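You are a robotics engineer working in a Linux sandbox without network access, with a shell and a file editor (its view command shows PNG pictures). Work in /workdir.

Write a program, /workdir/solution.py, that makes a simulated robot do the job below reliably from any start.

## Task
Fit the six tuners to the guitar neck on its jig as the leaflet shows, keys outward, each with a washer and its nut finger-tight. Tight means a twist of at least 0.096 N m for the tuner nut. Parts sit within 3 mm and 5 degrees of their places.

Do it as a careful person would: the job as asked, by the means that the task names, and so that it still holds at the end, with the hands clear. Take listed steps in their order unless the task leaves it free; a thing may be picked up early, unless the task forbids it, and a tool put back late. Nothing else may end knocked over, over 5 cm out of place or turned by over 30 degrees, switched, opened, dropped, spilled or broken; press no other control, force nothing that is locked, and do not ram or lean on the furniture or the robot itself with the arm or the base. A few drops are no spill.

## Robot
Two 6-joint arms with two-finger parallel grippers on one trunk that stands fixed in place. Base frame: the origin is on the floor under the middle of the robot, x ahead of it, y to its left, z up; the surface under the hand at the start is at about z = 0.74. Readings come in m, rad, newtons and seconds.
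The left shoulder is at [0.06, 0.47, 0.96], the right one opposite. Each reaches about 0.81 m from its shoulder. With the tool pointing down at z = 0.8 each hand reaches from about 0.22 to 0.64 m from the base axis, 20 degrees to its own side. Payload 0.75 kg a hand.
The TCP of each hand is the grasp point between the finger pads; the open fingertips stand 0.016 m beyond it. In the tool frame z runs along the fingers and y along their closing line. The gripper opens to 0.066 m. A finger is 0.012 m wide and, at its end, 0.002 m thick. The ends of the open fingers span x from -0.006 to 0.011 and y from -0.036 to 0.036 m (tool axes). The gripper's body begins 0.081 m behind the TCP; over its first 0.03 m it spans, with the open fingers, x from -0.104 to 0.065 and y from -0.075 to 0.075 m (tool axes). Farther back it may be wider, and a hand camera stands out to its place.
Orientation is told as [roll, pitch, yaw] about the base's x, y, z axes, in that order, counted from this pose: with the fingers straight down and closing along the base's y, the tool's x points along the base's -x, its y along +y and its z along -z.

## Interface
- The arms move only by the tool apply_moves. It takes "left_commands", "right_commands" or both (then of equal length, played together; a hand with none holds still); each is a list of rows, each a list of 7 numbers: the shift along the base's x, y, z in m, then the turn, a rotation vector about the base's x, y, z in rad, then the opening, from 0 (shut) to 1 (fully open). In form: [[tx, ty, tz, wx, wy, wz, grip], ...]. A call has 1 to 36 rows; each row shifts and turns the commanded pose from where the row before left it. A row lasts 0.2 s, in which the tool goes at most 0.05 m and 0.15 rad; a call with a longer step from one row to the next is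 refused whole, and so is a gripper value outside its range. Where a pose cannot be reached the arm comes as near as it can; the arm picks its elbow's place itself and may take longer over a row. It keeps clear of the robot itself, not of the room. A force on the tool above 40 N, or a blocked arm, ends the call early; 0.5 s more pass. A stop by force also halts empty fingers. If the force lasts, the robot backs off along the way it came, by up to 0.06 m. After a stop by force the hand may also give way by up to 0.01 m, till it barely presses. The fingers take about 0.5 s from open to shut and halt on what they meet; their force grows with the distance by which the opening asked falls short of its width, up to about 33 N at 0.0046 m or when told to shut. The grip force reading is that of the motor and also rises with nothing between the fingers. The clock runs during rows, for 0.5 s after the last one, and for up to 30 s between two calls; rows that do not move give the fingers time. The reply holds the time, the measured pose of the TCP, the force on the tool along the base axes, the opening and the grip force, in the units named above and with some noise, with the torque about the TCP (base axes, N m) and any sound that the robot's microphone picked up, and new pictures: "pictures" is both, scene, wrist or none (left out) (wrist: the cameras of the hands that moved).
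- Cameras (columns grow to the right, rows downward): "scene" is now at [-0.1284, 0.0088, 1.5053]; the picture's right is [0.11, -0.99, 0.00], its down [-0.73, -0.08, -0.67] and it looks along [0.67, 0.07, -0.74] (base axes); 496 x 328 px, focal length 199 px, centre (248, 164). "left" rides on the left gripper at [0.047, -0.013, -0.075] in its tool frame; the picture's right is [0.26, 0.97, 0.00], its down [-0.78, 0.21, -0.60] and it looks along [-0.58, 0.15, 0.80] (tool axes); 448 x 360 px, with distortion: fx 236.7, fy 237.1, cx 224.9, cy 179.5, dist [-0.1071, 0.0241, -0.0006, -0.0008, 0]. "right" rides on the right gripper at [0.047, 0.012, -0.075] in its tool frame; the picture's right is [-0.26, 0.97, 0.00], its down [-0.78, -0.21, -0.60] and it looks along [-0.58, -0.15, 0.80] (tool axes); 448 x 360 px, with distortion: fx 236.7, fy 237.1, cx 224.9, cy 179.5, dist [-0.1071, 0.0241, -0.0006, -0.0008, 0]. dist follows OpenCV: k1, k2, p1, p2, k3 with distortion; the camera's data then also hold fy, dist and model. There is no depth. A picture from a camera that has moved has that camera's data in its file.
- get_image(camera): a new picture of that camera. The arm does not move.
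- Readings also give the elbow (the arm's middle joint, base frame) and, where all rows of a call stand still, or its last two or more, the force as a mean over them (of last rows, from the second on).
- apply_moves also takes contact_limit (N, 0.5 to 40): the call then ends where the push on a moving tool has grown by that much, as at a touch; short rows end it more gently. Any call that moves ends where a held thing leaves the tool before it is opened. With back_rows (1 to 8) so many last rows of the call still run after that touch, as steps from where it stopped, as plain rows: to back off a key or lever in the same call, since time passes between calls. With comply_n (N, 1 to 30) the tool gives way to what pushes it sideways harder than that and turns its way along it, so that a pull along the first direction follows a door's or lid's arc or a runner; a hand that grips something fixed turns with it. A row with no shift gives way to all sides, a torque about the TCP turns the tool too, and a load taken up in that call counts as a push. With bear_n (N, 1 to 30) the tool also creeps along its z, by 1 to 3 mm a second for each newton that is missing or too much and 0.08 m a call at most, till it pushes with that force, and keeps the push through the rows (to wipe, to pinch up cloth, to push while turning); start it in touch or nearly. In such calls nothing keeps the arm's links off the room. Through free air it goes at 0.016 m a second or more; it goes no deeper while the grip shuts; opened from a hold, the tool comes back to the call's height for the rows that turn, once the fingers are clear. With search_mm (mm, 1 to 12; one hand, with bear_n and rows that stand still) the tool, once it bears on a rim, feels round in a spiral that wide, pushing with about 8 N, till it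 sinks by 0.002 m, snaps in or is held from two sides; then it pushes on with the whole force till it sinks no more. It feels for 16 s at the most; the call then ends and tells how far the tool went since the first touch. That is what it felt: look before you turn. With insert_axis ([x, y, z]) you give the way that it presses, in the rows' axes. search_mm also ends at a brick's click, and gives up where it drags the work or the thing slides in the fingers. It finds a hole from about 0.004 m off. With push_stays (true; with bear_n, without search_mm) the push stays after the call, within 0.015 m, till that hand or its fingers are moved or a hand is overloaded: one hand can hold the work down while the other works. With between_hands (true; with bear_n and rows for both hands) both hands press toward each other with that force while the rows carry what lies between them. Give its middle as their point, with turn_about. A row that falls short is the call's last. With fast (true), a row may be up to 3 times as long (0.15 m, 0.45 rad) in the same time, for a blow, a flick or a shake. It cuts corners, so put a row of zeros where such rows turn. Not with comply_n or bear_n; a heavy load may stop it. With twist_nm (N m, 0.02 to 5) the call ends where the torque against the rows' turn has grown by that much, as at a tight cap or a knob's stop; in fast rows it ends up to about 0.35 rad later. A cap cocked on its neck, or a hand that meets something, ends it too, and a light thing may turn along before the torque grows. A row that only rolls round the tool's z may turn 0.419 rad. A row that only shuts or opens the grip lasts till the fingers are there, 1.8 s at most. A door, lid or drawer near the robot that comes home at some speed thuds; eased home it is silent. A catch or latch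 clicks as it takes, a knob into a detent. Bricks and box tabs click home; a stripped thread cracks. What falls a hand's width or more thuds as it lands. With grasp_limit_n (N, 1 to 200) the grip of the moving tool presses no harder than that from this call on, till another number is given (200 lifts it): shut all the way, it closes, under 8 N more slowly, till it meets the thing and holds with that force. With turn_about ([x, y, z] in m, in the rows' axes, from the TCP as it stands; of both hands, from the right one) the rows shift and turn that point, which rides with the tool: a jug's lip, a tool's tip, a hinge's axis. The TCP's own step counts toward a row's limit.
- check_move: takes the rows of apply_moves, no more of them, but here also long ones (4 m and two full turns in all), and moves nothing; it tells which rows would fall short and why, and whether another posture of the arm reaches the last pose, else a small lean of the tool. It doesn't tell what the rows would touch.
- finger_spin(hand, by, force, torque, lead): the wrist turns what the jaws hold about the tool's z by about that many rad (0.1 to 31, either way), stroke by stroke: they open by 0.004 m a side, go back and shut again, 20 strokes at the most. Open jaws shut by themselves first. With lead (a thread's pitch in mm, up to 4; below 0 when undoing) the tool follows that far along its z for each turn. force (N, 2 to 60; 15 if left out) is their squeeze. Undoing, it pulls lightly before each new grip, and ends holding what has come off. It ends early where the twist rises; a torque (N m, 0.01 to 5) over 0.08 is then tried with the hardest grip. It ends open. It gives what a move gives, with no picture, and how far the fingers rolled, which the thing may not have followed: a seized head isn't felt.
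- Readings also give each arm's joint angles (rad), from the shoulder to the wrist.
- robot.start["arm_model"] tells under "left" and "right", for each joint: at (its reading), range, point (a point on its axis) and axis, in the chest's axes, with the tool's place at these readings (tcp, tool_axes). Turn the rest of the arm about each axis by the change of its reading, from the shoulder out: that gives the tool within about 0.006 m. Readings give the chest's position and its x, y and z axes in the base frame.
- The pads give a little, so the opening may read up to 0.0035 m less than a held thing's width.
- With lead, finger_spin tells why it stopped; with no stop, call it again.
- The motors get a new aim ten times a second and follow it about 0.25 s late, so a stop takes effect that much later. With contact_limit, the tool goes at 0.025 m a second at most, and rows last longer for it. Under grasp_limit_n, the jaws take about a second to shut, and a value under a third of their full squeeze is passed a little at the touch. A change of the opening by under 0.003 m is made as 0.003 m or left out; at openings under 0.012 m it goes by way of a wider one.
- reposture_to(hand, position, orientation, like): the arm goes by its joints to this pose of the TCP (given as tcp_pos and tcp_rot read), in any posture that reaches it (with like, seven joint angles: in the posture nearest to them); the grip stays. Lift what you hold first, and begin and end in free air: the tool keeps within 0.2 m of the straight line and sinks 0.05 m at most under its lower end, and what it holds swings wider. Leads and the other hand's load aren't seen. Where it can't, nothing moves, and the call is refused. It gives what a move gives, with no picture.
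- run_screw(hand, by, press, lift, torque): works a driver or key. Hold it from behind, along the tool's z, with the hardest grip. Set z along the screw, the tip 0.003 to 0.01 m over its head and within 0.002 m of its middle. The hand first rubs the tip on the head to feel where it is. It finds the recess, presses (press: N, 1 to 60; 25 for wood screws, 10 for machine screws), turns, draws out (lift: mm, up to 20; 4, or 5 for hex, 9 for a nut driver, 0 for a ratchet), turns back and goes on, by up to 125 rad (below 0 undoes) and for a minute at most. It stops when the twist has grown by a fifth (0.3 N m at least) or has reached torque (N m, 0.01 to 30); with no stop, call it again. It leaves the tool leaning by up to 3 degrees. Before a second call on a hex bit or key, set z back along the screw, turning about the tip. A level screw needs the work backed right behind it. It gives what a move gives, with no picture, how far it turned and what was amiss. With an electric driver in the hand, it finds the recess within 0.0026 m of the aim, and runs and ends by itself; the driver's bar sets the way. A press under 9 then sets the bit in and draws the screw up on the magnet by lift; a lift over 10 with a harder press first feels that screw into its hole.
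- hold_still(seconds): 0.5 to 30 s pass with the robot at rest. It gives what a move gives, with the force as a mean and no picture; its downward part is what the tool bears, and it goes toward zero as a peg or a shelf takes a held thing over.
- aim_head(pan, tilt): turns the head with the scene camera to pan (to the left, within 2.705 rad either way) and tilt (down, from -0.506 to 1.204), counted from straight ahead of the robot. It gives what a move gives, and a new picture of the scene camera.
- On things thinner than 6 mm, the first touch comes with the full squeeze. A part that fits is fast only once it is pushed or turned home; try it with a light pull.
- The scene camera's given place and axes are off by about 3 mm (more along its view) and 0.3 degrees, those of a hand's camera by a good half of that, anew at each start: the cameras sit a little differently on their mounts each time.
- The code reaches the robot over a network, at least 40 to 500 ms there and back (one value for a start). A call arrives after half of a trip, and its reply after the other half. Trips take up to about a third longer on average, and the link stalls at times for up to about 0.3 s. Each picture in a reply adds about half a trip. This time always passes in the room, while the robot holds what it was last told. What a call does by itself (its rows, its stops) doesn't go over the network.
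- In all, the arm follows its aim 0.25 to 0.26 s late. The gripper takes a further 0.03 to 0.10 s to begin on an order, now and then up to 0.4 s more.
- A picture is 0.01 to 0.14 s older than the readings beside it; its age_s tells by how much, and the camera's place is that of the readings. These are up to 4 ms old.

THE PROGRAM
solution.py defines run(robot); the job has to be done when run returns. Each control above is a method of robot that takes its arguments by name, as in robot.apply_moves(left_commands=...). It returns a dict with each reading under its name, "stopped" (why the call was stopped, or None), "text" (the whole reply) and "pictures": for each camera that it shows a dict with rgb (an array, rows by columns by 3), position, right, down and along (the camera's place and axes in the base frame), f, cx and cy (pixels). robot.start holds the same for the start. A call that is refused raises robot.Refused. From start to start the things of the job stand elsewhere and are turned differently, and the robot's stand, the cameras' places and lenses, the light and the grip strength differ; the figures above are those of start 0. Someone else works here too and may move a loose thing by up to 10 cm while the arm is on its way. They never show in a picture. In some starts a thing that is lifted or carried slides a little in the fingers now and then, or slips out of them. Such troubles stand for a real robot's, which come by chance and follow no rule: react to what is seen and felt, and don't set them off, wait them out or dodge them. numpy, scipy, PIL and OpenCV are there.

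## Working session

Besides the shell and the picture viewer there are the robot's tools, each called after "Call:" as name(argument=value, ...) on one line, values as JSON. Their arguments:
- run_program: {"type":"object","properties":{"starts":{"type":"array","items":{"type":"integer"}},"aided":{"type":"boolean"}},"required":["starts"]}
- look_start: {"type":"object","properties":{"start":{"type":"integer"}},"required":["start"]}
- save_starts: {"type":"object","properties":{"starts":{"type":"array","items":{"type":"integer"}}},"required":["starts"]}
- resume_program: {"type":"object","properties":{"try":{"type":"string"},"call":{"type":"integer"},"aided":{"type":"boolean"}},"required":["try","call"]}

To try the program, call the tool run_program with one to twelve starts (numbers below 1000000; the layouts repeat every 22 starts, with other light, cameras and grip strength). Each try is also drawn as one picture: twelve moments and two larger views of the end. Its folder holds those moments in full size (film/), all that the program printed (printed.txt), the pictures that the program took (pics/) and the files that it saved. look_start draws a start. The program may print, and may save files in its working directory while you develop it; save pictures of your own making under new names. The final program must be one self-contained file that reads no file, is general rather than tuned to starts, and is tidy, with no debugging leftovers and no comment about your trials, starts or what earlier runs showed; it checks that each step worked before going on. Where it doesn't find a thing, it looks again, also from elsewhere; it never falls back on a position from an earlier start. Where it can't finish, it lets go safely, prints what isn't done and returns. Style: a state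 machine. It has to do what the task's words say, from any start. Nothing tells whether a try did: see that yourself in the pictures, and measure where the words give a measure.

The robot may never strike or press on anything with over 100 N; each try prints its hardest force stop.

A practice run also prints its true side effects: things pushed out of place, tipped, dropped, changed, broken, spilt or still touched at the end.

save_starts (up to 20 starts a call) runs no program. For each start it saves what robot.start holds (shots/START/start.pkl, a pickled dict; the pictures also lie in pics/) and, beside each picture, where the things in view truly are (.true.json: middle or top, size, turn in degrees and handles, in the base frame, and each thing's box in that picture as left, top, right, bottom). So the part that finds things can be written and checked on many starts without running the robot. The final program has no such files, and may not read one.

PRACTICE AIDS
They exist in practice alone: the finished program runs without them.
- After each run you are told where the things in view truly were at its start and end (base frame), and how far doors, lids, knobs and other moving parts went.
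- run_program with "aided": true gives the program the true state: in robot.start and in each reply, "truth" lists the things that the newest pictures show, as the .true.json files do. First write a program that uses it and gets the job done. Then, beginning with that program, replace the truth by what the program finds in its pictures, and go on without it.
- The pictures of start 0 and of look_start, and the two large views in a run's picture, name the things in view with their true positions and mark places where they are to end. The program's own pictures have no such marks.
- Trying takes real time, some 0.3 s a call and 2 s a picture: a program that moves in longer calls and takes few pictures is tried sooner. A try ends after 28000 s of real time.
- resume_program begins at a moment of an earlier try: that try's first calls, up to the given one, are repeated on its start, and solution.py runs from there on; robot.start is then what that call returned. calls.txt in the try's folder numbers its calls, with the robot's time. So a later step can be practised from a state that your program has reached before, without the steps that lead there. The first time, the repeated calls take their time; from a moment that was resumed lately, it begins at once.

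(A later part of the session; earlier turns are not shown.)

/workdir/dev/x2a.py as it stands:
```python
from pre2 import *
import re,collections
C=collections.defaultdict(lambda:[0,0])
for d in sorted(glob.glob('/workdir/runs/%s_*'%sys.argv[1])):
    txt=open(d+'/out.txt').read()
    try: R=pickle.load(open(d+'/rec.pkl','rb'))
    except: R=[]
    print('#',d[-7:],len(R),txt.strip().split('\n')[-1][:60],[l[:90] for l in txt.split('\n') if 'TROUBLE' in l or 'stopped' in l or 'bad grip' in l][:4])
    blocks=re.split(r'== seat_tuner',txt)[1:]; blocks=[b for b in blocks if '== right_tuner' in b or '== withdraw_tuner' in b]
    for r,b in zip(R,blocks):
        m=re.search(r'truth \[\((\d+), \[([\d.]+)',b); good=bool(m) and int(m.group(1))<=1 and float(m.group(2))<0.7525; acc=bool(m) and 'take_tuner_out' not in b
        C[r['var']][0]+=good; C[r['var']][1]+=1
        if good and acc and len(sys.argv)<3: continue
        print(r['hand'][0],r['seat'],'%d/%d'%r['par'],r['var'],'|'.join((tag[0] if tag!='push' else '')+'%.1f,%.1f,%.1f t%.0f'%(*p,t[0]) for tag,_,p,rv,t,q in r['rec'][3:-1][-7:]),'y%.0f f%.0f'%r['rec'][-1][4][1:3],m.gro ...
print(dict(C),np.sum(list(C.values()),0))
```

Call:
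run_program(starts=[0,1,2,3,5,8,11,13,14,16,18,19], aided=true)

```text
start 0: the program ran to its end; ended at 579 s after 388 calls; force stops 0; side effects: none; picture: runs/052_start0/film.png
truly, at the start (base frame, m): guitar neck middle [0.379, 0.163, 0.754], turned -88.0 degrees; tuner middle [0.489, -0.468, 0.762], turned -85.0 degrees; tuner middle [0.569, -0.462, 0.762], turned 33.0 degrees; fibre washer middle [0.616, -0.27, 0.761], turned -91.0 degrees; tuner middle [0.502, -0.208, 0.762], turned -17.0 degrees; fibre washer middle [0.65, -0.271, 0.761], turned -91.0 degrees; tuner middle [0.483, -0.285, 0.762], turned 69.0 degrees; fibre washer middle [0.581, -0.303, 0.761], turned -91.0 degrees; tuner middle [0.4, -0.276, 0.762], turned 143.0 degrees; fibre washer middle [0.615, -0.304, 0.761], turned -91.0 degrees; tuner middle [0.72, -0.256, 0.762], turned 58.0 degrees; fibre washer middle [0.649, -0.305, 0.761], turned -91.0 degrees; tuner nut middle [0.58, -0.337, 0.763], turned -91.0 degrees; tuner nut middle [0.614, -0.338, 0.763], turned -91.0 degrees; tuner nut middle [0.648, -0.339, 0.763], turned -91.0 degrees; tuner nut middle [0.579, -0.371, 0.763], turned -91.0 degrees
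truly, at the end (base frame, m): guitar neck middle [0.379, 0.163, 0.754], turned -88.0 degrees; tuner middle [0.582, -0.084, 0.774], turned 90.0 degrees; tuner middle [0.504, -0.084, 0.774], turned -90.0 degrees; tuner middle [0.582, -0.047, 0.774], turned 89.0 degrees; tuner middle [0.582, -0.122, 0.774], turned 91.0 degrees; tuner middle [0.503, -0.047, 0.774], turned -90.0 degrees; tuner middle [0.504, -0.122, 0.774], turned -90.0 degrees; tuner leaflet middle [0.793, 0.088, 0.873], turned -102.0 degrees; peg board middle [0.614, -0.321, 0.752], turned -91.0 degrees

start 1: the program ran to its end; ended at 626 s after 378 calls; force stops 0; side effects: none; picture: runs/052_start1/film.png
truly, at the start (base frame, m): guitar neck middle [0.348, 0.151, 0.754], turned -93.0 degrees; tuner middle [0.695, -0.251, 0.762], turned 125.0 degrees; fibre washer middle [0.533, -0.182, 0.761], turned -91.0 degrees; tuner middle [0.307, -0.289, 0.762], turned 9.0 degrees; fibre washer middle [0.567, -0.183, 0.761], turned -91.0 degrees; tuner middle [0.409, -0.438, 0.762], turned 70.0 degrees; fibre washer middle [0.601, -0.184, 0.761], turned -91.0 degrees; tuner middle [0.365, -0.317, 0.762], turned 168.0 degrees; fibre washer middle [0.532, -0.216, 0.761], turned -91.0 degrees; tuner middle [0.434, -0.366, 0.762], turned -119.0 degrees; fibre washer middle [0.566, -0.217, 0.761], turned -91.0 degrees; tuner middle [0.588, -0.389, 0.762], turned 11.0 degrees; fibre washer middle [0.6, -0.218, 0.761], turned -91.0 degrees; tuner nut middle [0.531, -0.25, 0.763], turned -91.0 degrees; tuner nut middle [0.565, -0.251, 0.763], turned -91.0 degrees; tuner nut middle [0.599, -0.252, 0.763], turned -91.0 degrees
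truly, at the end (base frame, m): guitar neck middle [0.348, 0.151, 0.754], turned -93.0 degrees; tuner middle [0.454, -0.072, 0.774], turned -90.0 degrees; tuner middle [0.453, 0.003, 0.774], turned -90.0 degrees; tuner middle [0.454, -0.034, 0.774], turned -90.0 degrees; tuner middle [0.532, 0.004, 0.774], turned 90.0 degrees; tuner middle [0.533, -0.072, 0.774], turned 89.0 degrees; tuner middle [0.532, -0.034, 0.774], turned 90.0 degrees; tuner leaflet middle [0.715, 0.11, 0.873], turned -73.0 degrees; peg board middle [0.566, -0.234, 0.752], turned -91.0 degrees

start 2: the program ran to its end; ended at 893 s after 611 calls; force stops 0; side effects: none; picture: runs/052_start2/film.png
truly, at the start (base frame, m): guitar neck middle [0.283, 0.322, 0.754], turned -92.0 degrees; tuner middle [0.403, -0.177, 0.762], turned 25.0 degrees; fibre washer middle [0.486, -0.033, 0.761], turned -91.0 degrees; tuner middle [0.564, -0.24, 0.762], turned -36.0 degrees; tuner middle [0.282, -0.197, 0.762], turned -92.0 degrees; tuner middle [0.386, -0.044, 0.762], turned -172.0 degrees; fibre washer middle [0.485, -0.067, 0.761], turned -91.0 degrees; tuner middle [0.301, -0.072, 0.762], turned -109.0 degrees; tuner middle [0.681, -0.141, 0.762], turned 30.0 degrees; tuner nut middle [0.485, -0.101, 0.763], turned -91.0 degrees; tuner nut middle [0.519, -0.135, 0.763], turned -91.0 degrees; tuner leaflet middle [0.648, 0.236, 0.873], turned -79.0 degrees
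truly, at the end (base frame, m): guitar neck middle [0.283, 0.322, 0.754], turned -92.0 degrees; tuner middle [0.482, 0.116, 0.774], turned 91.0 degrees; fibre washer middle [0.486, -0.033, 0.761], turned -91.0 degrees; tuner middle [0.482, 0.078, 0.774], turned 89.0 degrees; tuner middle [0.403, 0.116, 0.774], turned -90.0 degrees; tuner middle [0.482, 0.154, 0.774], turned 91.0 degrees; tuner middle [0.403, 0.154, 0.774], turned -90.0 degrees; tuner middle [0.403, 0.078, 0.774], turned -90.0 degrees; tuner leaflet middle [0.648, 0.236, 0.873], turned -79.0 degrees; peg board middle [0.519, -0.084, 0.752], turned -91.0 degrees

start 3: the program ran to its end; ended at 737 s after 405 calls; force stops 0; side effects: none; picture: runs/052_start3/film.png
truly, at the start (base frame, m): guitar neck middle [0.329, 0.247, 0.754], turned -87.0 degrees; tuner middle [0.5, -0.215, 0.762], turned -131.0 degrees; fibre washer middle [0.624, -0.213, 0.761], turned -119.0 degrees; tuner middle [0.37, -0.218, 0.762], turned -21.0 degrees; fibre washer middle [0.653, -0.229, 0.761], turned -119.0 degrees; tuner middle [0.341, -0.141, 0.762], turned 159.0 degrees; fibre washer middle [0.683, -0.246, 0.761], turned -119.0 degrees; tuner middle [0.393, -0.29, 0.762], turned -32.0 degrees; fibre washer middle [0.607, -0.243, 0.761], turned -119.0 degrees; tuner middle [0.483, -0.365, 0.762], turned -168.0 degrees; fibre washer middle [0.637, -0.259, 0.761], turned -119.0 degrees; tuner middle [0.422, -0.395, 0.762], turned -156.0 degrees; tuner nut middle [0.591, -0.272, 0.763], turned -119.0 degrees; tuner nut middle [0.62, -0.289, 0.763], turned -119.0 degrees; tuner nut middle [0.65, -0.305, 0.763], turned -119.0 degrees; tuner nut middle [0.574, -0.302, 0.763], turned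 -119.0 degrees
truly, at the end (base frame, m): guitar neck middle [0.329, 0.247, 0.754], turned -87.0 degrees; tuner middle [0.454, -0.034, 0.774], turned -90.0 degrees; fibre washer middle [0.624, -0.213, 0.761], turned -119.0 degrees; tuner middle [0.532, -0.072, 0.774], turned 90.0 degrees; fibre washer middle [0.653, -0.229, 0.761], turned -119.0 degrees; tuner middle [0.533, 0.004, 0.774], turned 89.0 degrees; tuner middle [0.454, 0.004, 0.774], turned -90.0 degrees; fibre washer middle [0.607, -0.243, 0.761], turned -119.0 degrees; tuner middle [0.453, -0.072, 0.774], turned -90.0 degrees; fibre washer middle [0.637, -0.259, 0.761], turned -119.0 degrees; tuner middle [0.532, -0.035, 0.774], turned 90.0 degrees; tuner nut middle [0.591, -0.272, 0.763], turned -119.0 degrees; tuner nut middle [0.62, -0.289, 0.763], turned -119.0 degrees; tuner nut middle [0.574, -0.302, 0.763], turned -119.0 degrees; tuner nut middle [0.604, -0.319, 0.763], turned -119.0 degrees; tuner leaflet middle [0.711, 0.077, 0.873], turned -81.0 degrees

start 5: the program ran to its end; ended at 476 s after 320 calls; force stops 0; side effects: none; picture: runs/052_start5/film.png
truly, at the start (base frame, m): guitar neck middle [0.292, 0.199, 0.754], turned -93.0 degrees; tuner middle [0.687, -0.204, 0.762], turned 50.0 degrees; fibre washer middle [0.483, -0.224, 0.761], turned -98.0 degrees; tuner middle [0.566, -0.026, 0.762], turned 162.0 degrees; fibre washer middle [0.517, -0.229, 0.761], turned -98.0 degrees; tuner middle [0.478, -0.448, 0.762], turned -65.0 degrees; fibre washer middle [0.55, -0.234, 0.761], turned -98.0 degrees; tuner middle [0.416, -0.462, 0.762], turned 158.0 degrees; fibre washer middle [0.478, -0.258, 0.761], turned -98.0 degrees; tuner middle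 [0.266, -0.191, 0.762], turned -96.0 degrees; fibre washer middle [0.512, -0.263, 0.761], turned -98.0 degrees; tuner middle [0.266, -0.324, 0.762], turned 155.0 degrees; fibre washer middle [0.546, -0.268, 0.761], turned -98.0 degrees; tuner nut middle [0.473, -0.292, 0.763], turned -98.0 degrees; tuner nut middle [0.507, -0.296, 0.763], turned -98.0 degrees; tuner nut middle [0.541, -0.301, 0.763], turned -98.0 degrees
truly, at the end (base frame, m): guitar neck middle [0.292, 0.199, 0.754], turned -93.0 degrees; tuner middle [0.404, -0.122, 0.774], turned -90.0 degrees; fibre washer middle [0.483, -0.224, 0.761], turned -98.0 degrees; tuner middle [0.403, -0.084, 0.774], turned -91.0 degrees; fibre washer middle [0.517, -0.229, 0.761], turned -98.0 degrees; tuner middle [0.482, -0.046, 0.774], turned 91.0 degrees; fibre washer middle [0.55, -0.234, 0.761], turned -98.0 degrees; tuner middle [0.404, -0.046, 0.774], turned -90.0 degrees; fibre washer middle [0.478, -0.258, 0.761], turned -98.0 degrees; tuner middle [0.482, -0.084, 0.774], turned 90.0 degrees; fibre washer middle [0.512, -0.263, 0.761], turned -98.0 degrees; tuner middle [0.482, -0.122, 0.774], turned 90.0 degrees; fibre washer middle [0.546, -0.268, 0.761], turned -98.0 degrees; tuner nut middle [0.473, -0.292, 0.763], turned -98.0 degrees; tuner nut middle [0.507, -0.296, 0.763], turned -98.0 degrees; tuner nut middle [0.541, -0.301, 0.763], turned -98.0 degrees

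start 8: the program ran to its end; ended at 663 s after 386 calls; force stops 0; side effects: none; picture: runs/052_start8/film.png
truly, at the start (base frame, m): guitar neck middle [0.299, 0.324, 0.754], turned -96.0 degrees; tuner middle [0.348, -0.123, 0.762], turned 106.0 degrees; fibre washer middle [0.465, -0.078, 0.761], turned -103.0 degrees; tuner middle [0.584, -0.285, 0.762], turned 88.0 degrees; fibre washer middle [0.498, -0.086, 0.761], turned -103.0 degrees; tuner middle [0.695, -0.068, 0.762], turned 129.0 degrees; fibre washer middle [0.531, -0.093, 0.761], turned -103.0 degrees; tuner middle [0.695, -0.192, 0.762], turned -46.0 degrees; fibre washer middle [0.457, -0.111, 0.761], turned -103.0 degrees; tuner middle [0.498, -0.271, 0.762], turned 42.0 degrees; fibre washer middle [0.49, -0.119, 0.761], turned -103.0 degrees; tuner middle [0.572, -0.009, 0.762], turned 30.0 degrees; fibre washer middle [0.523, -0.127, 0.761], turned -103.0 degrees; tuner nut middle [0.449, -0.144, 0.763], turned -103.0 degrees; tuner nut middle [0.482, -0.152, 0.763], turned -103.0 degrees; tuner nut middle [0.515, -0.16, 0.763], turned -103.0 degrees
truly, at the end (base frame, m): guitar neck middle [0.299, 0.324, 0.754], turned -96.0 degrees; tuner middle [0.482, 0.104, 0.774], turned 90.0 degrees; tuner middle [0.482, 0.066, 0.774], turned 90.0 degrees; tuner middle [0.403, 0.028, 0.774], turned -90.0 degrees; tuner middle [0.482, 0.028, 0.774], turned 89.0 degrees; tuner middle [0.404, 0.104, 0.774], turned -89.0 degrees; tuner middle [0.403, 0.066, 0.774], turned -90.0 degrees; peg board middle [0.486, -0.135, 0.752], turned -103.0 degrees; tuner leaflet middle [0.648, 0.255, 0.873], turned -87.0 degrees

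start 11: the program ran to its end; ended at 331 s after 228 calls; force stops 0; side effects: none; picture: runs/052_start11/film.png
truly, at the start (base frame, m): guitar neck middle [0.245, 0.094, 0.754], turned -98.0 degrees; tuner middle [0.335, -0.425, 0.762], turned 178.0 degrees; fibre washer middle [0.429, -0.201, 0.761], turned -90.0 degrees; tuner middle [0.551, -0.128, 0.762], turned -134.0 degrees; fibre washer middle [0.463, -0.201, 0.761], turned -90.0 degrees; tuner middle [0.363, -0.215, 0.762], turned 15.0 degrees; fibre washer middle [0.497, -0.201, 0.761], turned -90.0 degrees; tuner middle [0.673, -0.192, 0.762], turned -118.0 degrees; fibre washer middle [0.429, -0.235, 0.761], turned -90.0 degrees; tuner middle [0.565, -0.288, 0.762], turned 39.0 degrees; fibre washer middle [0.463, -0.235, 0.761], turned -90.0 degrees; tuner middle [0.322, -0.356, 0.762], turned -79.0 degrees; fibre washer middle [0.497, -0.235, 0.761], turned -90.0 degrees; tuner nut middle [0.429, -0.269, 0.763], turned -90.0 degrees; tuner nut middle [0.463, -0.269, 0.763], turned -90.0 degrees; tuner nut middle [0.497, -0.269, 0.763], turned -90.0 degrees
truly, at the end (base frame, m): guitar neck middle [0.245, 0.094, 0.754], turned -98.0 degrees; tuner middle [0.432, 0.004, 0.774], turned 90.0 degrees; fibre washer middle [0.429, -0.201, 0.761], turned -90.0 degrees; tuner middle [0.353, -0.034, 0.774], turned -90.0 degrees; fibre washer middle [0.463, -0.201, 0.761], turned -90.0 degrees; tuner middle [0.353, 0.004, 0.774], turned -91.0 degrees; tuner middle [0.354, -0.072, 0.774], turned -90.0 degrees; fibre washer middle [0.429, -0.235, 0.761], turned -90.0 degrees; tuner middle [0.433, -0.034, 0.774], turned 89.0 degrees; tuner middle [0.432, -0.072, 0.774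], turned 91.0 degrees; peg board middle [0.463, -0.252, 0.752], turned -90.0 degrees; tuner leaflet middle [0.684, 0.149, 0.873], turned -84.0 degrees; tail block middle [0.358, 0.895, 0.76], turned 0.0 degrees; neck block middle [0.458, 0.89, 0.76], turned 0.0 degrees

start 13: the program ran to its end; ended at 575 s after 321 calls; force stops 0; side effects: none; picture: runs/052_start13/film.png
truly, at the start (base frame, m): guitar neck middle [0.374, 0.273, 0.754], turned -89.0 degrees; tuner middle [0.448, -0.324, 0.762], turned 145.0 degrees; fibre washer middle [0.543, -0.132, 0.761], turned -106.0 degrees; tuner middle [0.356, -0.085, 0.762], turned 128.0 degrees; fibre washer middle [0.576, -0.141, 0.761], turned -106.0 degrees; tuner middle [0.381, -0.15, 0.762], turned 68.0 degrees; fibre washer middle [0.609, -0.151, 0.761], turned -106.0 degrees; tuner middle [0.45, 0.142, 0.762], turned 178.0 degrees; fibre washer middle [0.534, -0.165, 0.761], turned -106.0 degrees; tuner middle [0.627, 0.165, 0.762], turned -152.0 degrees; fibre washer middle [0.566, -0.174, 0.761], turned -106.0 degrees; tuner middle [0.653, -0.324, 0.762], turned -23.0 degrees; fibre washer middle [0.599, -0.184, 0.761], turned -106.0 degrees; tuner nut middle [0.524, -0.197, 0.763], turned -106.0 degrees; tuner nut middle [0.557, -0.207, 0.763], turned -106.0 degrees; tuner nut middle [0.59, -0.216, 0.763], turned -106.0 degrees
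truly, at the end (base frame, m): guitar neck middle [0.374, 0.273, 0.754], turned -89.0 degrees; tuner middle [0.582, 0.016, 0.774], turned 90.0 degrees; fibre washer middle [0.543, -0.132, 0.761], turned -106.0 degrees; tuner middle [0.582, -0.022, 0.774], turned 90.0 degrees; fibre washer middle [0.576, -0.141, 0.761], turned -106.0 degrees; tuner middle [0.504, 0.016, 0.774], turned -90.0 degrees; fibre washer middle [0.609, -0.151, 0.761], turned -106.0 degrees; tuner middle [0.582, 0.054, 0.774], turned 90.0 degrees; fibre washer middle [0.534, -0.165, 0.761], turned -106.0 degrees; tuner middle [0.504, 0.054, 0.774], turned -90.0 degrees; tuner middle [0.503, -0.022, 0.774], turned -90.0 degrees; tuner nut middle [0.524, -0.197, 0.763], turned -106.0 degrees; peg board middle [0.562, -0.19, 0.752], turned -106.0 degrees; tuner leaflet middle [0.829, 0.068, 0.873], turned -78.0 degrees

start 14: the program ran to its end; ended at 918 s after 511 calls; force stops 0; side effects: none; picture: runs/052_start14/film.png
truly, at the start (base frame, m): guitar neck middle [0.283, 0.403, 0.754], turned -94.0 degrees; tuner middle [0.618, -0.116, 0.762], turned 76.0 degrees; fibre washer middle [0.45, -0.096, 0.761], turned -93.0 degrees; tuner middle [0.61, -0.273, 0.762], turned 65.0 degrees; fibre washer middle [0.484, -0.098, 0.761], turned -93.0 degrees; tuner middle [0.506, -0.303, 0.762], turned 26.0 degrees; fibre washer middle [0.518, -0.1, 0.761], turned -93.0 degrees; tuner middle [0.285, -0.091, 0.762], turned -30.0 degrees; fibre washer middle [0.449, -0.13, 0.761], turned -93.0 degrees; tuner middle [0.266, -0.17, 0.762], turned -45.0 degrees; fibre washer middle [0.482, -0.132, 0.761], turned -93.0 degrees; tuner middle [0.298, 0.04, 0.762], turned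 128.0 degrees; fibre washer middle [0.516, -0.134, 0.761], turned -93.0 degrees; tuner nut middle [0.447, -0.164, 0.763], turned -93.0 degrees; tuner nut middle [0.481, -0.166, 0.763], turned -93.0 degrees; tuner nut middle [0.515, -0.168, 0.763], turned -93.0 degrees
truly, at the end (base frame, m): guitar neck middle [0.283, 0.403, 0.754], turned -94.0 degrees; tuner middle [0.605, -0.141, 0.751], turned -90.0 degrees; tuner middle [0.482, 0.028, 0.774], turned 90.0 degrees; tuner middle [0.403, 0.066, 0.774], turned -90.0 degrees; fibre washer middle [0.518, -0.1, 0.761], turned -93.0 degrees; tuner middle [0.404, 0.104, 0.774], turned -90.0 degrees; tuner middle [0.482, 0.066, 0.774], turned 90.0 degrees; tuner middle [0.482, 0.104, 0.774], turned 90.0 degrees; fibre washer middle [0.516, -0.134, 0.761], turned -93.0 degrees; tuner nut middle [0.481, -0.166, 0.763], turned -93.0 degrees; tuner nut middle [0.515, -0.168, 0.763], turned -93.0 degrees; tuner nut middle [0.513, -0.202, 0.763], turned -93.0 degrees; tuner leaflet middle [0.64, 0.265, 0.873], turned -83.0 degrees

start 16: the program ran to its end; ended at 694 s after 475 calls; force stops 0; side effects: none; picture: runs/052_start16/film.png
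truly, at the start (base frame, m): guitar neck middle [0.346, 0.233, 0.754], turned -94.0 degrees; tuner middle [0.617, 0.016, 0.762], turned 4.0 degrees; fibre washer middle [0.587, -0.229, 0.761], turned -102.0 degrees; tuner middle [0.443, -0.303, 0.762], turned -16.0 degrees; fibre washer middle [0.62, -0.236, 0.761], turned -102.0 degrees; tuner middle [0.392, -0.331, 0.762], turned 8.0 degrees; fibre washer middle [0.653, -0.243, 0.761], turned -102.0 degrees; tuner middle [0.364, -0.169, 0.762], turned -151.0 degrees; fibre washer middle [0.58, -0.262, 0.761], turned -102.0 degrees; tuner middle [0.424, -0.244, 0.762], turned -73.0 degrees; fibre washer middle [0.613, -0.269, 0.761], turned -102.0 degrees; tuner middle [0.609, -0.101, 0.762], turned -40.0 degrees; fibre washer middle [0.646, -0.276, 0.761], turned -102.0 degrees; tuner nut middle [0.573, -0.295, 0.763], turned -102.0 degrees; tuner nut middle [0.606, -0.302, 0.763], turned -102.0 degrees; tuner nut middle [0.64, -0.309, 0.763], turned -102.0 degrees
truly, at the end (base frame, m): guitar neck middle [0.346, 0.233, 0.754], turned -94.0 degrees; tuner middle [0.454, -0.072, 0.774], turned -90.0 degrees; tuner middle [0.532, 0.004, 0.774], turned 90.0 degrees; tuner middle [0.532, -0.034, 0.774], turned 90.0 degrees; tuner middle [0.453, 0.004, 0.774], turned -90.0 degrees; tuner middle [0.532, -0.072, 0.774], turned 90.0 degrees; tuner middle [0.453, -0.034, 0.774], turned -90.0 degrees; tuner leaflet middle [0.772, 0.035, 0.873], turned -96.0 degrees; peg board middle [0.61, -0.286, 0.752], turned -102.0 degrees

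start 18: the program ran to its end; ended at 744 s after 418 calls; force stops 0; side effects: none; picture: runs/052_start18/film.png
truly, at the start (base frame, m): guitar neck middle [0.266, 0.121, 0.754], turned -93.0 degrees; tuner middle [0.667, -0.165, 0.762], turned -77.0 degrees; fibre washer middle [0.43, -0.188, 0.761], turned -90.0 degrees; fibre washer middle [0.464, -0.188, 0.761], turned -90.0 degrees; tuner middle [0.212, -0.3, 0.762], turned -76.0 degrees; fibre washer middle [0.498, -0.189, 0.761], turned -90.0 degrees; tuner middle [0.277, -0.389, 0.762], turned -75.0 degrees; fibre washer middle [0.43, -0.222, 0.761], turned -90.0 degrees; tuner middle [0.292, -0.321, 0.762], turned -63.0 degrees; fibre washer middle [0.464, -0.222, 0.761], turned -90.0 degrees; tuner middle [0.32, -0.245, 0.762], turned -123.0 degrees; fibre washer middle [0.498, -0.223, 0.761], turned -90.0 degrees; tuner nut middle [0.43, -0.256, 0.763], turned -90.0 degrees; tuner nut middle [0.464, -0.256, 0.763], turned -90.0 degrees; tuner nut middle [0.498, -0.257, 0.763], turned -90.0 degrees; tuner nut middle [0.429, -0.29, 0.763], turned -90.0 degrees
truly, at the end (base frame, m): guitar neck middle [0.266, 0.121, 0.754], turned -93.0 degrees; tuner middle [0.354, -0.072, 0.774], turned -90.0 degrees; fibre washer middle [0.43, -0.188, 0.761], turned -90.0 degrees; tuner middle [0.432, -0.072, 0.774], turned 90.0 degrees; fibre washer middle [0.464, -0.188, 0.761], turned -90.0 degrees; tuner middle [0.353, -0.034, 0.774], turned -90.0 degrees; tuner middle [0.433, -0.034, 0.774], turned 90.0 degrees; tuner middle [0.432, 0.004, 0.774], turned 90.0 degrees; tuner middle [0.353, 0.004, 0.774], turned -90.0 degrees; peg board middle [0.464, -0.239, 0.752], turned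 -90.0 degrees; tuner leaflet middle [0.588, 0.125, 0.873], turned -83.0 degrees; tail block middle [0.358, 0.895, 0.76], turned 0.0 degrees

start 19: the program ran to its end; ended at 519 s after 311 calls; force stops 0; side effects: none; picture: runs/052_start19/film.png
truly, at the start (base frame, m): guitar neck middle [0.294, 0.297, 0.754], turned -89.0 degrees; tuner middle [0.331, -0.305, 0.762], turned -91.0 degrees; fibre washer middle [0.476, -0.144, 0.761], turned -98.0 degrees; tuner middle [0.34, -0.099, 0.762], turned -164.0 degrees; fibre washer middle [0.51, -0.149, 0.761], turned -98.0 degrees; tuner middle [0.248, -0.061, 0.762], turned -32.0 degrees; fibre washer middle [0.544, -0.153, 0.761], turned -98.0 degrees; tuner middle [0.403, -0.162, 0.762], turned -178.0 degrees; fibre washer middle [0.472, -0.178, 0.761], turned -98.0 degrees; tuner middle [0.676, -0.074, 0.762], turned -87.0 degrees; fibre washer middle [0.506, -0.182, 0.761], turned -98.0 degrees; tuner middle [0.3, -0.214, 0.762], turned -119.0 degrees; fibre washer middle [0.539, -0.187, 0.761], turned -98.0 degrees; tuner nut middle [0.468, -0.212, 0.763], turned -98.0 degrees; tuner nut middle [0.501, -0.216, 0.763], turned -98.0 degrees; tuner nut middle [0.535, -0.22, 0.763], turned -98.0 degrees
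truly, at the end (base frame, m): guitar neck middle [0.294, 0.297, 0.754], turned -89.0 degrees; tuner middle [0.404, 0.016, 0.774], turned -90.0 degrees; fibre washer middle [0.476, -0.144, 0.761], turned -98.0 degrees; tuner middle [0.483, -0.022, 0.774], turned 90.0 degrees; fibre washer middle [0.51, -0.149, 0.761], turned -98.0 degrees; tuner middle [0.482, 0.054, 0.774], turned 90.0 degrees; fibre washer middle [0.544, -0.153, 0.761], turned -98.0 degrees; tuner middle [0.403, 0.054, 0.774], turned -90.0 degrees; tuner middle [0.403, -0.022, 0.774], turned -90.0 degrees; tuner middle [0.482, 0.016, 0.774], turned 90.0 degrees; peg board middle [0.503, -0.199, 0.752], turned -98.0 degrees; tuner leaflet middle [0.669, 0.173, 0.873], turned -87.0 degrees
```

```bash
cd /workdir/dev; python3 x2a.py 052 | cut -c1-260; tail -22 /workdir/runs/052_start14/out.txt
```

```text
# _start0 9 == find_neck [388] (held) []
r 4 22/260 (2.3, 0) -5.9,-1.1,0.2 t7|-4.0,1.6,-0.2 t7|-1.1,1.6,-0.9 t7|-0.2,2.0,-0.6 t9|s-0.2,1.9,-0.5 t9|u0.1,3.3,-0.9 t4 y91 f757  XX
r 4 22/190 (1.3, 1) -3.0,-2.8,0.4 t4|-0.3,-1.6,0.4 t5|-0.3,3.3,-0.8 t5|0.7,4.1,0.1 t7|1.2,4.5,0.4 t8|s0.8,4.0,-0.5 t9|u1.9,4.1,-0.8 t5 y88 f757  XX
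r 4 -24/90 (2.3, 1) -7.7,-0.9,2.9 t7|-3.6,3.3,0.2 t7|-7.7,13.9,0.8 t8 y89 f756  XX
# _start1 9 == find_neck [378] (held) []
r 2 22/250 (2.3, 1) -4.5,-3.1,-0.3 t7|-2.6,-0.8,-0.6 t8|-0.8,0.3,0.8 t9|5.9,-2.3,1.0 t9|2.8,5.1,1.0 t9|8.8,2.4,0.7 t9 y89 f756  XX
r 2 22/250 (1.3, 0) -3.8,-1.0,-0.5 t7|-3.1,0.4,0.4 t9|1.5,-0.3,1.0 t9|-0.2,2.8,0.9 t9|6.0,-1.8,1.0 t9|0.6,5.7,1.0 t9|6.3,2.8,0.9 t9 y89 f756  XX
r 5 30/120 (2.3, 0) -6.7,-3.5,5.1 t6|-3.8,0.7,0.3 t6|-4.9,4.4,0.8 t7|-3.7,7.6,0.8 t7|-9.5,19.1,0.9 t7 y-89 f754  XX
# start11 6 == find_neck [228] (held) []
# start13 7 == find_neck [321] (held) []
r 4 30/240 (1.3, 1) -5.2,-2.5,0.3 t6|-6.9,2.5,0.7 t6|0.2,-1.3,0.2 t6|0.3,2.2,-0.7 t6|0.9,2.8,-0.1 t7|s0.8,2.5,-0.3 t8|u1.7,4.4,-1.0 t7 y91 f756  XX
# start14 8 == finish [509] ['!! TROUBLE Trouble no more tuners were found [358]', '!! TROUBLE Trouble no more tuners were found [407]', '!! TROUBLE Trouble no more tuners were found [456]', '!! TROUBLE Trouble no more tuners were found [505]']
l 1 12/260 (1.3, 0) -4.5,-6.1,4.6 t8|-0.4,-1.5,-0.2 t7|5.1,-1.8,-0.4 t8|4.2,2.8,-0.6 t8|11.4,1.0,-0.4 t8 y-86 f754  XX
r 2 30/250 (1.3, 1) -6.6,-1.6,9.3 t3|-5.8,-0.7,9.3 t3|-1.8,-0.3,9.2 t4|1.8,1.7,6.7 t8|2.2,2.2,7.1 t10|s1.4,0.7,6.8 t8|u2.0,1.8,5.7 t4 y89 f752  XX
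r 2 30/220 (2.3, 1) -0.9,-3.4,-0.5 t7|1.3,-0.9,-2.1 t8|2.4,0.4,-0.9 t12|3.8,1.6,-0.3 t16|4.2,2.5,0.0 t19|s3.5,2.9,0.9 t19|u6.1,3.8,-0.4 t17 y88 f755  XX
# start16 10 == find_neck [475] (held) []
r 2 22/240 (2.3, 1) -4.9,-3.6,2.4 t7|-1.8,0.7,-0.4 t7|-0.1,2.0,-1.1 t8|0.1,2.5,0.2 t9|s0.0,2.1,-0.2 t9|u1.9,3.5,-0.2 t1 y90 f760  XX
r 1 30/110 (2.3, 0) -4.1,1.5,0.2 t8|-3.8,1.9,0.2 t8|-1.1,2.0,-0.9 t8|-1.2,4.2,1.2 t12|-1.4,5.0,1.6 t12|s-0.5,5.9,2.3 t12|u0.2,9.8,1.0 t6 y-91 f760  XX
r 4 12/240 (2.3, 1) -4.9,-4.0,5.2 t7|-1.1,1.0,0.4 t7|-0.2,1.9,0.4 t8|6.5,-1.5,1.8 t9|3.4,7.2,1.7 t8 y90 f756  XX
r 4 12/240 (1.3, 0) -4.6,-4.0,0.9 t7|-3.0,-1.2,-0.3 t7|-3.5,2.0,-0.1 t8|-0.5,2.3,-1.2 t8|-0.3,2.4,-0.8 t8|s-0.5,2.2,-1.1 t9|u-0.2,2.3,-1.3 t2 y89 f757  XX
# start18 10 == find_neck [418] (held) []
r 0 12/260 (2.3, 0) -1.9,-0.8,-0.2 t8|-1.0,0.8,0.3 t11|2.0,1.3,-0.4 t12|2.3,2.7,-0.1 t15|2.8,3.6,0.3 t17|s2.8,3.4,-0.3 t18|u2.9,4.6,0.6 t13 y91 f758  XX
r 2 12/260 (1.3, 0) -3.2,-5.2,3.6 t8|-0.5,-1.8,2.6 t8|-0.3,0.1,2.6 t9|2.3,0.3,3.4 t10|2.3,1.8,4.6 t10|8.7,1.0,4.5 t10 y89 f756  XX
r 2 -12/100 (2.3, 0) -5.1,-4.3,1.6 t7|-2.2,0.0,0.1 t8|-1.5,1.7,1.1 t9|4.7,1.4,1.9 t9|1.4,7.6,1.8 t9 y89 f756  XX
r 3 12/150 (1.3, 0) -2.8,-4.0,1.2 t5|-1.5,-0.9,0.9 t5|-1.4,-0.3,0.8 t6|0.9,-0.2,0.7 t6|0.9,-0.1,0.9 t6|s0.6,-0.3,0.4 t7|u0.7,0.1,0.7 t1 y-84 f756  XX
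# start19 7 == find_neck [311] (held) []
r 1 -24/230 (1.3, 0) -2.1,-3.1,-0.8 t6|-5.9,0.2,-0.6 t6|0.9,-3.1,-0.9 t6|-0.4,-1.1,-1.2 t6|0.9,-1.2,-1.0 t6|s0.8,-1.8,-1.2 t7|u0.9,-1.9,-1.2 t2 y-89 f756  XX
# _start2 14 == find_neck [611] (held) []
l 0 12/250 (1.3, 1) -6.4,-3.8,2.8 t7|-4.0,-2.0,1.7 t8|-0.9,-3.5,1.7 t8|-1.0,0.7,0.9 t8|-0.7,0.8,1.0 t9|s-1.1,0.6,-0.6 t10|u-1.1,1.0,-0.7 t2 y89 f754  XX
l 1 12/250 (1.3, 0) -6.1,-5.8,4.2 t4|-4.9,-3.6,3.5 t5|-1.3,-3.2,3.1 t5|-0.9,-2.4,3.3 t5|s-1.1,-2.3,3.1 t6|u-0.7,-1.8,3.5 t2 y-96 f755  XX
r 2 38/250 (1.3, 1) -1.5,-4.8,0.0 t6|-6.4,0.2,0.0 t6|0.1,-0.9,-1.2 t6|0.4,0.5,-1.8 t7|0.4,0.1,-1.2 t8|s0.8,-0.9,-0.2 t8|u0.6,0.7,-1.0 t3 y89 f759  XX
r 2 38/220 (2.3, 1) -4.3,-4.7,0.0 t7|-1.8,-1.7,-0.3 t7|2.1,-0.9,-0.5 t8|3.8,-0.0,0.3 t11|5.5,2.0,1.2 t16|7.1,3.2,2.0 t20 y91 f754  XX
l 3 12/260 (2.3, 0) -7.8,-6.1,5.6 t6|-5.1,-2.5,1.9 t6|-2.8,-2.1,1.5 t6|-2.5,-1.3,1.8 t7|s-3.0,-1.4,1.4 t7|u-3.0,-1.1,1.1 t1 y-89 f756  XX
l 3 -12/100 (1.3, 1) -3.9,-3.6,3.0 t6|-1.1,-3.4,2.9 t6|-2.0,-0.2,2.4 t7|-1.6,1.4,2.2 t7|-1.4,2.2,2.4 t7|s-1.7,2.3,1.8 t8|u-1.8,3.0,1.1 t2 y-92 f754  XX
r 4 30/250 (1.3, 0) -5.9,0.0,1.1 t8|-1.5,-1.5,0.6 t8|-0.4,-0.3,0.2 t8|1.1,0.1,0.0 t8|1.5,0.8,0.2 t9|s1.4,0.5,-0.1 t10|u1.5,1.6,-0.2 t4 y90 f758  XX
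r 4 30/250 (2.3, 0) -6.7,-1.5,1.7 t9|0.9,-4.7,1.5 t9|-2.7,0.2,1.3 t9|0.8,-0.1,-0.1 t9|1.0,0.8,0.3 t10|s0.7,0.1,-0.6 t10|u0.7,0.6,-1.1 t2 y90 f758  XX
# _start3 10 == find_neck [405] (held) []
r 1 -24/240 (1.3, 1) -4.3,-2.8,-1.7 t6|-1.0,1.2,-3.6 t6|-0.5,2.5,-3.6 t9|1.0,4.2,-2.3 t14|1.1,5.7,-1.8 t18|2.1,7.0,-1.1 t21 y-90 f747  XX
r 4 12/250 (1.3, 0) -7.8,-2.0,1.2 t5|-5.5,-0.9,1.1 t6|-4.0,-0.1,1.7 t6|0.5,-0.6,1.4 t6|0.6,-0.4,1.5 t6|s0.0,-0.7,1.4 t7|u0.2,-0.3,0.5 t1 y89 f756  XX
r 4 12/250 (2.3, 0) -5.7,-4.2,0.4 t5|-4.3,-2.4,0.3 t5|-4.0,-1.2,0.5 t6|0.0,-1.1,0.0 t6|0.6,-0.2,1.1 t7|s0.7,0.0,1.2 t8|u1.2,1.3,0.4 t2 y88 f758  XX
r 3 -12/230 (2.3, 1) -4.7,-4.2,3.3 t7|-0.7,0.4,-1.6 t7|-0.4,1.4,-1.7 t9|0.4,2.0,-1.1 t11|s0.5,2.0,-2.0 t13|u1.5,3.2,-0.1 t5 y-90 f760  XX
# _start5 8 == find_neck [320] (held) []
r 0 12/260 (1.3, 0) -3.7,-1.3,1.8 t7|-0.8,2.1,0.3 t7|-5.3,9.9,0.8 t7|1.3,7.3,0.6 t7 y89 f756  XX
r 0 -12/100 (2.3, 0) -5.4,-0.3,0.8 t7|-1.5,-0.1,0.3 t7|0.9,-0.3,0.7 t8|1.8,0.8,1.4 t8|1.8,1.2,1.7 t9|s1.4,1.7,1.6 t9|u2.8,4.2,0.6 t2 y85 f756  XX
# _start8 8 == find_neck [386] (held) []
l 0 22/110 (2.3, 0) -3.8,-4.5,1.4 t7|-1.0,-1.7,-0.0 t8|-0.3,-0.5,-0.2 t9|-0.1,-0.1,0.3 t11|s-0.2,0.5,0.2 t12|u0.3,2.0,-0.2 t7 y90 f756  XX
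r 4 22/250 (1.3, 1) -4.0,-5.1,0.1 t7|-2.1,-2.8,-1.5 t7|-1.6,-1.2,-1.4 t7|1.0,-0.7,-1.9 t8|1.4,-0.2,-0.4 t9|s1.0,-0.4,-1.1 t10|u2.4,1.1,-0.8 t4 y89 f759  XX
{(1.3, 1): [20, 28], (2.3, 1): [20, 27], (1.3, 0): [15, 25], (2.3, 0): [16, 26]} [ 71 106]
[]
!! TROUBLE Trouble no more tuners were found [358]
== recover [358]
== next_step [362]
== choose_tuner [362]
== search_tuners [362]
[]
!! TROUBLE Trouble no more tuners were found [407]
== recover [407]
== next_step [411]
== choose_tuner [411]
== search_tuners [411]
[]
!! TROUBLE Trouble no more tuners were found [456]
== recover [456]
== next_step [460]
== choose_tuner [460]
== search_tuners [460]
[]
!! TROUBLE Trouble no more tuners were found [505]
== recover [505]
== finish [509]
```

```bash
cd /workdir/dev; grep -n "" /workdir/runs/052_start14/out.txt | sed -n '/== seat_tuner/,$p' | grep -v "^[0-9]*:sits" | sed -n 25,110p | cut -c1-170; cat lg.py
```

```text
43:== right_tuner [120]
44:sunk 2.6
45:== check_tuner [125]
46:truth [(0, [0.752, 0.795])]
49:== next_step [129]
50:== choose_tuner [129]
51:plan right [ 607.23 -115.43] lean 30 az 250 cost 1.94 seat 2 spot None
52:== pick_tuner [129]
53:near 67 0.71 [ 0.44  0.1  -0.04]
54:== seat_tuner [143]
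55:in hand 11 0.2 [ 0.44  0.1  -0.04] [-0.26  0.13 -9.06]
56:== slide_tuner [145]
57:== right_tuner [158]
58:sunk -5.7
59:== withdraw_tuner [161]
60:== set_tuner_down [162]
61:== choose_tuner [183]
62:plan right [ 278.27 -163.18] lean 30 az 220 cost 2.16 seat 2 spot None
63:== pick_tuner [183]
64:near 108 0.86 [-0.29  0.28  0.01]
65:== seat_tuner [192]
66:in hand 49 0.62 [ 0.03  0.02 -0.03] [-0.   -0.13 -0.14]
67:== slide_tuner [196]
68:== right_tuner [204]
69:sunk 0.4
70:== withdraw_tuner [207]
71:== set_tuner_down [208]
72:== choose_tuner [217]
73:plan left [ 280.43 -160.99] lean 30 az 220 cost 2.36 seat 2 spot None
74:== pick_tuner [217]
75:near 106 0.77 [-0.    0.38  0.03]
76:== seat_tuner [232]
77:in hand 63 0.8 [-0.08  0.15 -0.  ] [-0.37  0.19 -2.18]
78:== slide_tuner [237]
79:== right_tuner [244]
80:sunk 3.2
81:== check_tuner [249]
82:truth [(0, [0.752, 0.795])]
85:== next_step [253]
86:== choose_tuner [253]
87:plan right [ 502.74 -292.29] lean -24 az 230 cost 1.54 seat 3 spot None
88:== pick_tuner [253]
89:near 78 0.66 [ 0.65 -0.72  0.05]
90:== seat_tuner [264]
91:in hand 74 0.7 [-0.09  0.03 -0.01] [0.08 0.03 0.22]
92:== slide_tuner [267]
93:== right_tuner [274]
94:sunk 3.0
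95:== check_tuner [279]
96:truth [(0, [0.752, 0.795])]
99:== next_step [283]
100:== choose_tuner [283]
101:plan right [ 598.74 -268.99] lean 22 az 250 cost 1.38 seat 4 spot None
102:== pick_tuner [283]
103:near 73 0.7 [ 0.08 -0.2  -0.14]
104:== seat_tuner [294]
105:in hand 50 0.82 [0.03 0.02 0.01] [ 0.1  -0.05  0.05]
106:== slide_tuner [296]
107:== right_tuner [303]
108:sunk 2.8
109:== check_tuner [308]
110:truth [(0, [0.752, 0.795])]
113:== next_step [312]
114:== choose_tuner [312]
115:plan right [ 605.78 -114.84] lean 30 az 250 cost 0.79 seat 5 spot [270.  25.]
116:== pick_tuner [312]
117:tuner not at its place
118:== search_tuners [314]
119:[]
120:!! TROUBLE Trouble no more tuners were found [358]
121:== recover [358]
122:== next_step [362]
123:== choose_tuner [362]
124:== search_tuners [362]
125:[]
126:!! TROUBLE Trouble no more tuners were found [407]
127:== recover [407]
128:== next_step [411]
129:== choose_tuner [411]
130:== search_tuners [411]
131:[]
132:!! TROUBLE Trouble no more tuners were found [456]
133:== recover [456]
134:== next_step [460]
135:== choose_tuner [460]
136:== search_tuners [460]
from pre2 import *
import sys
run,a,b=sys.argv[1],int(sys.argv[2]),int(sys.argv[3]); hand=sys.argv[4] if len(sys.argv)>4 else 'right'; name=sys.argv[5] if len(sys.argv)>5 else None
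L=load(run); base=len(open(f'/workdir/runs/{run}/calls.txt').read().strip().split('\n'))-(len(L)-1)
f=lambda v,d=1:' '.join('%.*f'%(d,x) for x in v)
for i in range(a,b+1):
    if not 0<=i-base<len(L): continue
    n,k,o=L[i-base]
    if 'time' not in o or hand+'_tcp_pos' not in o or n=='get_image': print(i,n); continue
    rows=k.get(hand+'_commands'); p=np.array(o[hand+'_tcp_pos'])
    print(i,len(rows) if rows else n,f(np.sum(rows,0)[:3]*1e3) if rows else '','| p',f(p*1e3),'r',f(np.array(o[hand+'_tcp_rot'])/DEG),'op %.1f'%(o[hand+'_opening']*1e3),'F',f(o[hand+'_ft_force'],0),'|',*['%s t%s y%s'%(f(np.array(t['centre'])*1e3,0),t['tilt'],t['yaw']) for t in o.get('truth',[]) if name and name==t['name'][-len(name):] and norm(t['centre']-p)<0.04])
```

```bash
cd /workdir/dev; python3 lg.py 052_start14 136 184 right tuner | cut -c1-150
```

```text
136 5 -5.6 4.1 -33.4 | p 603.4 -122.2 774.3 r -2.9 30.8 -128.2 op 30.1 F 2 1 3 | 618 -116 762 t0 y76.0
137 1 8.7 -6.6 5.3 | p 603.3 -125.1 772.3 r -3.3 30.2 -127.9 op 30.1 F -13 -6 4 | 618 -116 762 t0 y76.0
138 1 -2.1 6.8 3.6 | p 606.5 -124.6 775.6 r -3.2 30.4 -128.2 op 30.1 F -13 -8 3 | 618 -116 762 t0 y76.0
139 1 -1.6 -0.2 6.5 | p 605.4 -124.6 775.1 r -3.4 30.1 -128.2 op 30.1 F 4 1 -2 | 618 -116 762 t0 y76.0
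140 1 -0.2 0.2 1.4 | p 605.3 -124.5 775.1 r -3.4 30.1 -128.2 op 30.1 F 6 2 -3 | 618 -116 762 t0 y76.0
141 1 -0.2 0.1 0.4 | p 604.6 -124.2 774.8 r -3.4 30.0 -128.3 op 30.1 F 10 3 -3 | 618 -116 762 t0 y76.0
142 1 0.0 0.0 0.0 | p 603.0 -124.2 774.7 r -3.7 29.6 -128.5 op 8.0 F 1 0 1 | 618 -116 762 t0 y76.0
143 get_image
144 16 -131.4 184.2 9.3 | p 473.9 64.4 798.8 r 0.0 35.8 -111.2 op 8.0 F -2 -1 4 | 487 78 778 t2 y86.0
145 get_image
146 1 8.2 -7.4 1.7 | p 482.8 57.7 799.0 r 0.1 36.0 -111.3 op 8.0 F -2 -2 3 | 495 71 778 t2 y86.0
147 1 -6.0 8.2 4.2 | p 480.5 58.9 798.9 r 0.0 35.4 -111.7 op 8.0 F -11 -13 3 | 493 72 778 t2 y86.0
148 1 -1.7 2.1 4.2 | p 476.7 61.4 799.0 r -0.2 35.0 -111.7 op 8.0 F -11 -13 1 | 490 74 778 t1 y86.0
149 1 3.9 -6.6 3.6 | p 475.8 61.3 799.1 r -0.4 35.1 -111.4 op 8.0 F 10 13 -2 | 489 74 778 t1 y86.0
150 1 0.0 -1.6 -1.3 | p 475.7 60.9 799.0 r -0.4 35.2 -111.4 op 8.0 F 13 15 -2 | 489 74 778 t1 y86.0
151 1 -1.3 -1.9 -3.0 | p 475.7 59.6 798.8 r -0.3 35.7 -111.4 op 8.0 F 10 13 -1 | 488 73 778 t2 y86.0
152 1 -0.8 -2.5 -2.5 | p 474.9 58.0 798.8 r -0.2 35.9 -111.3 op 8.0 F 12 13 -0 | 488 72 778 t2 y87.0
153 1 7.2 -7.6 -0.2 | p 479.2 52.3 799.0 r -0.2 35.9 -111.0 op 8.0 F 9 13 0 | 492 66 778 t2 y87.0
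154 2 -17.6 11.5 0.5 | p 476.1 51.5 798.4 r 0.2 35.7 -111.9 op 8.0 F 12 10 -1 | 489 65 778 t3 y86.0
155 3 19.1 -18.1 -1.0 | p 475.7 50.5 798.7 r -0.3 36.0 -110.6 op 8.0 F 9 13 0 | 488 64 778 t3 y87.0
156 3 -22.6 16.2 0.5 | p 471.4 50.1 798.2 r 0.2 35.7 -111.8 op 8.0 F 12 11 -0 | 484 64 778 t4 y86.0
157 3 17.7 -17.5 -1.0 | p 468.4 48.2 796.1 r -0.4 35.6 -110.5 op 8.0 F -2 3 0 | 481 63 776 t8 y89.0
158 3 -25.0 14.7 -2.0 | p 467.5 47.5 796.0 r 0.3 35.8 -111.9 op 8.0 F 12 10 -1 | 481 62 777 t10 y88.0
159 2 9.7 -10.0 -13.8 | p 468.4 48.5 795.7 r 0.5 36.8 -111.0 op 8.0 F 4 4 6 | 481 63 776 t8 y88.0
160 6 4.5 2.6 0.7 | p 468.6 51.2 796.0 r -3.0 30.0 -113.1 op 8.0 F -10 -9 5 | 482 64 775 t4 y89.0
161 1 0.9 3.8 7.0 | p 468.5 50.9 796.4 r -3.4 29.1 -113.5 op 8.0 F -11 -11 3 | 482 64 775 t5 y89.0
162 3 2.0 2.4 31.9 | p 466.0 48.5 803.6 r -3.9 28.2 -113.7 op 8.0 F 1 3 -6 | 480 62 782 t9 y89.0
163 16 133.4 -180.0 -43.7 | p 605.7 -128.1 785.3 r -3.5 29.9 -128.3 op 8.0 F -5 -2 6 | 621 -119 764 t10 y75.0
164 1 -5.8 8.3 -5.9 | p 608.1 -125.8 784.3 r -2.9 30.6 -128.7 op 8.0 F -2 -4 6 | 623 -117 763 t5 y73.0
165 1 -2.4 1.0 0.8 | p 608.0 -124.7 783.7 r -2.8 30.8 -128.8 op 8.0 F 8 2 5 | 623 -116 762 t3 y73.0
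166 1 -1.8 0.1 3.0 | p 606.6 -124.4 783.5 r -2.7 30.8 -128.7 op 8.0 F 14 5 3 | 622 -116 762 t2 y73.0
167 1 -1.8 -0.5 -1.4 | p 604.8 -124.8 783.5 r -2.8 30.8 -128.9 op 8.0 F 13 6 3 | 620 -116 762 t2 y73.0
168 1 1.2 -7.3 -8.8 | p 604.9 -124.4 783.0 r -2.6 31.6 -128.4 op 8.0 F 13 5 8 | 620 -116 762 t1 y73.0
169 1 -1.4 -1.2 -3.4 | p 604.9 -124.2 782.8 r -2.6 31.9 -128.4 op 8.0 F 12 6 8 | 620 -116 762 t0 y73.0
170 1 -1.2 -1.4 -2.2 | p 604.6 -124.4 782.8 r -2.5 32.2 -128.3 op 8.0 F 13 6 9 | 619 -116 762 t1 y73.0
171 1 -1.3 -1.4 -3.3 | p 604.4 -124.6 782.7 r -2.3 32.5 -128.2 op 8.0 F 12 5 10 | 619 -116 762 t1 y73.0
172 1 -1.3 -1.5 -3.7 | p 604.4 -124.7 782.5 r -2.2 32.9 -128.2 op 8.0 F 11 6 12 | 619 -116 762 t0 y72.0
173 1 -1.2 -1.4 -3.0 | p 604.2 -124.8 782.5 r -2.0 33.3 -128.2 op 8.0 F 11 6 13 | 619 -116 762 t1 y72.0
174 1 -1.2 -1.7 -4.1 | p 603.3 -125.6 782.6 r -1.8 33.7 -128.1 op 8.0 F 13 7 14 | 618 -117 762 t1 y72.0
175 1 -1.8 -1.9 -8.1 | p 603.2 -126.0 780.3 r -1.7 34.1 -127.9 op 8.0 F 8 5 16 | 618 -117 762 t1 y72.0
176 1 -0.3 -1.0 -1.2 | p 602.6 -126.3 779.3 r -1.6 34.3 -127.9 op 8.0 F 12 6 14 | 617 -117 762 t1 y72.0
177 1 -0.4 -0.8 -2.7 | p 602.5 -126.5 778.8 r -1.5 34.4 -127.8 op 8.0 F 8 5 17 | 617 -117 762 t1 y71.0
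178 1 0.0 -0.5 -1.1 | p 602.5 -126.5 778.7 r -1.5 34.5 -127.8 op 8.0 F 6 4 18 | 617 -117 762 t1 y71.0
179 1 0.0 -0.5 -1.0 | p 602.6 -126.6 777.9 r -1.5 34.6 -127.9 op 8.0 F 8 5 19 | 617 -117 762 t1 y71.0
180 1 0.0 -0.5 -1.2 | p 602.6 -126.6 777.6 r -1.5 34.7 -127.8 op 8.0 F 10 5 18 | 617 -117 762 t1 y71.0
181 1 0.0 -0.5 -1.1 | p 602.6 -126.6 777.5 r -1.5 34.7 -127.8 op 8.0 F 8 4 20 | 617 -117 762 t1 y71.0
182 1 0.0 0.0 0.0 | p 597.6 -127.4 768.6 r -1.7 33.6 -127.4 op 25.6 F 1 2 17 | 618 -118 761 t2 y71.0
183 3 2.2 1.5 46.1 | p 585.2 -142.2 767.4 r -3.3 29.9 -128.6 op 25.9 F 12 7 -6 | 604 -142 750 t94 y-117.0
184 20 -301.8 -22.0 53.6 | p 288.4 -162.7 835.4 r -1.6 39.0 -99.1 op 65.9 F 7 5 -3 |
```

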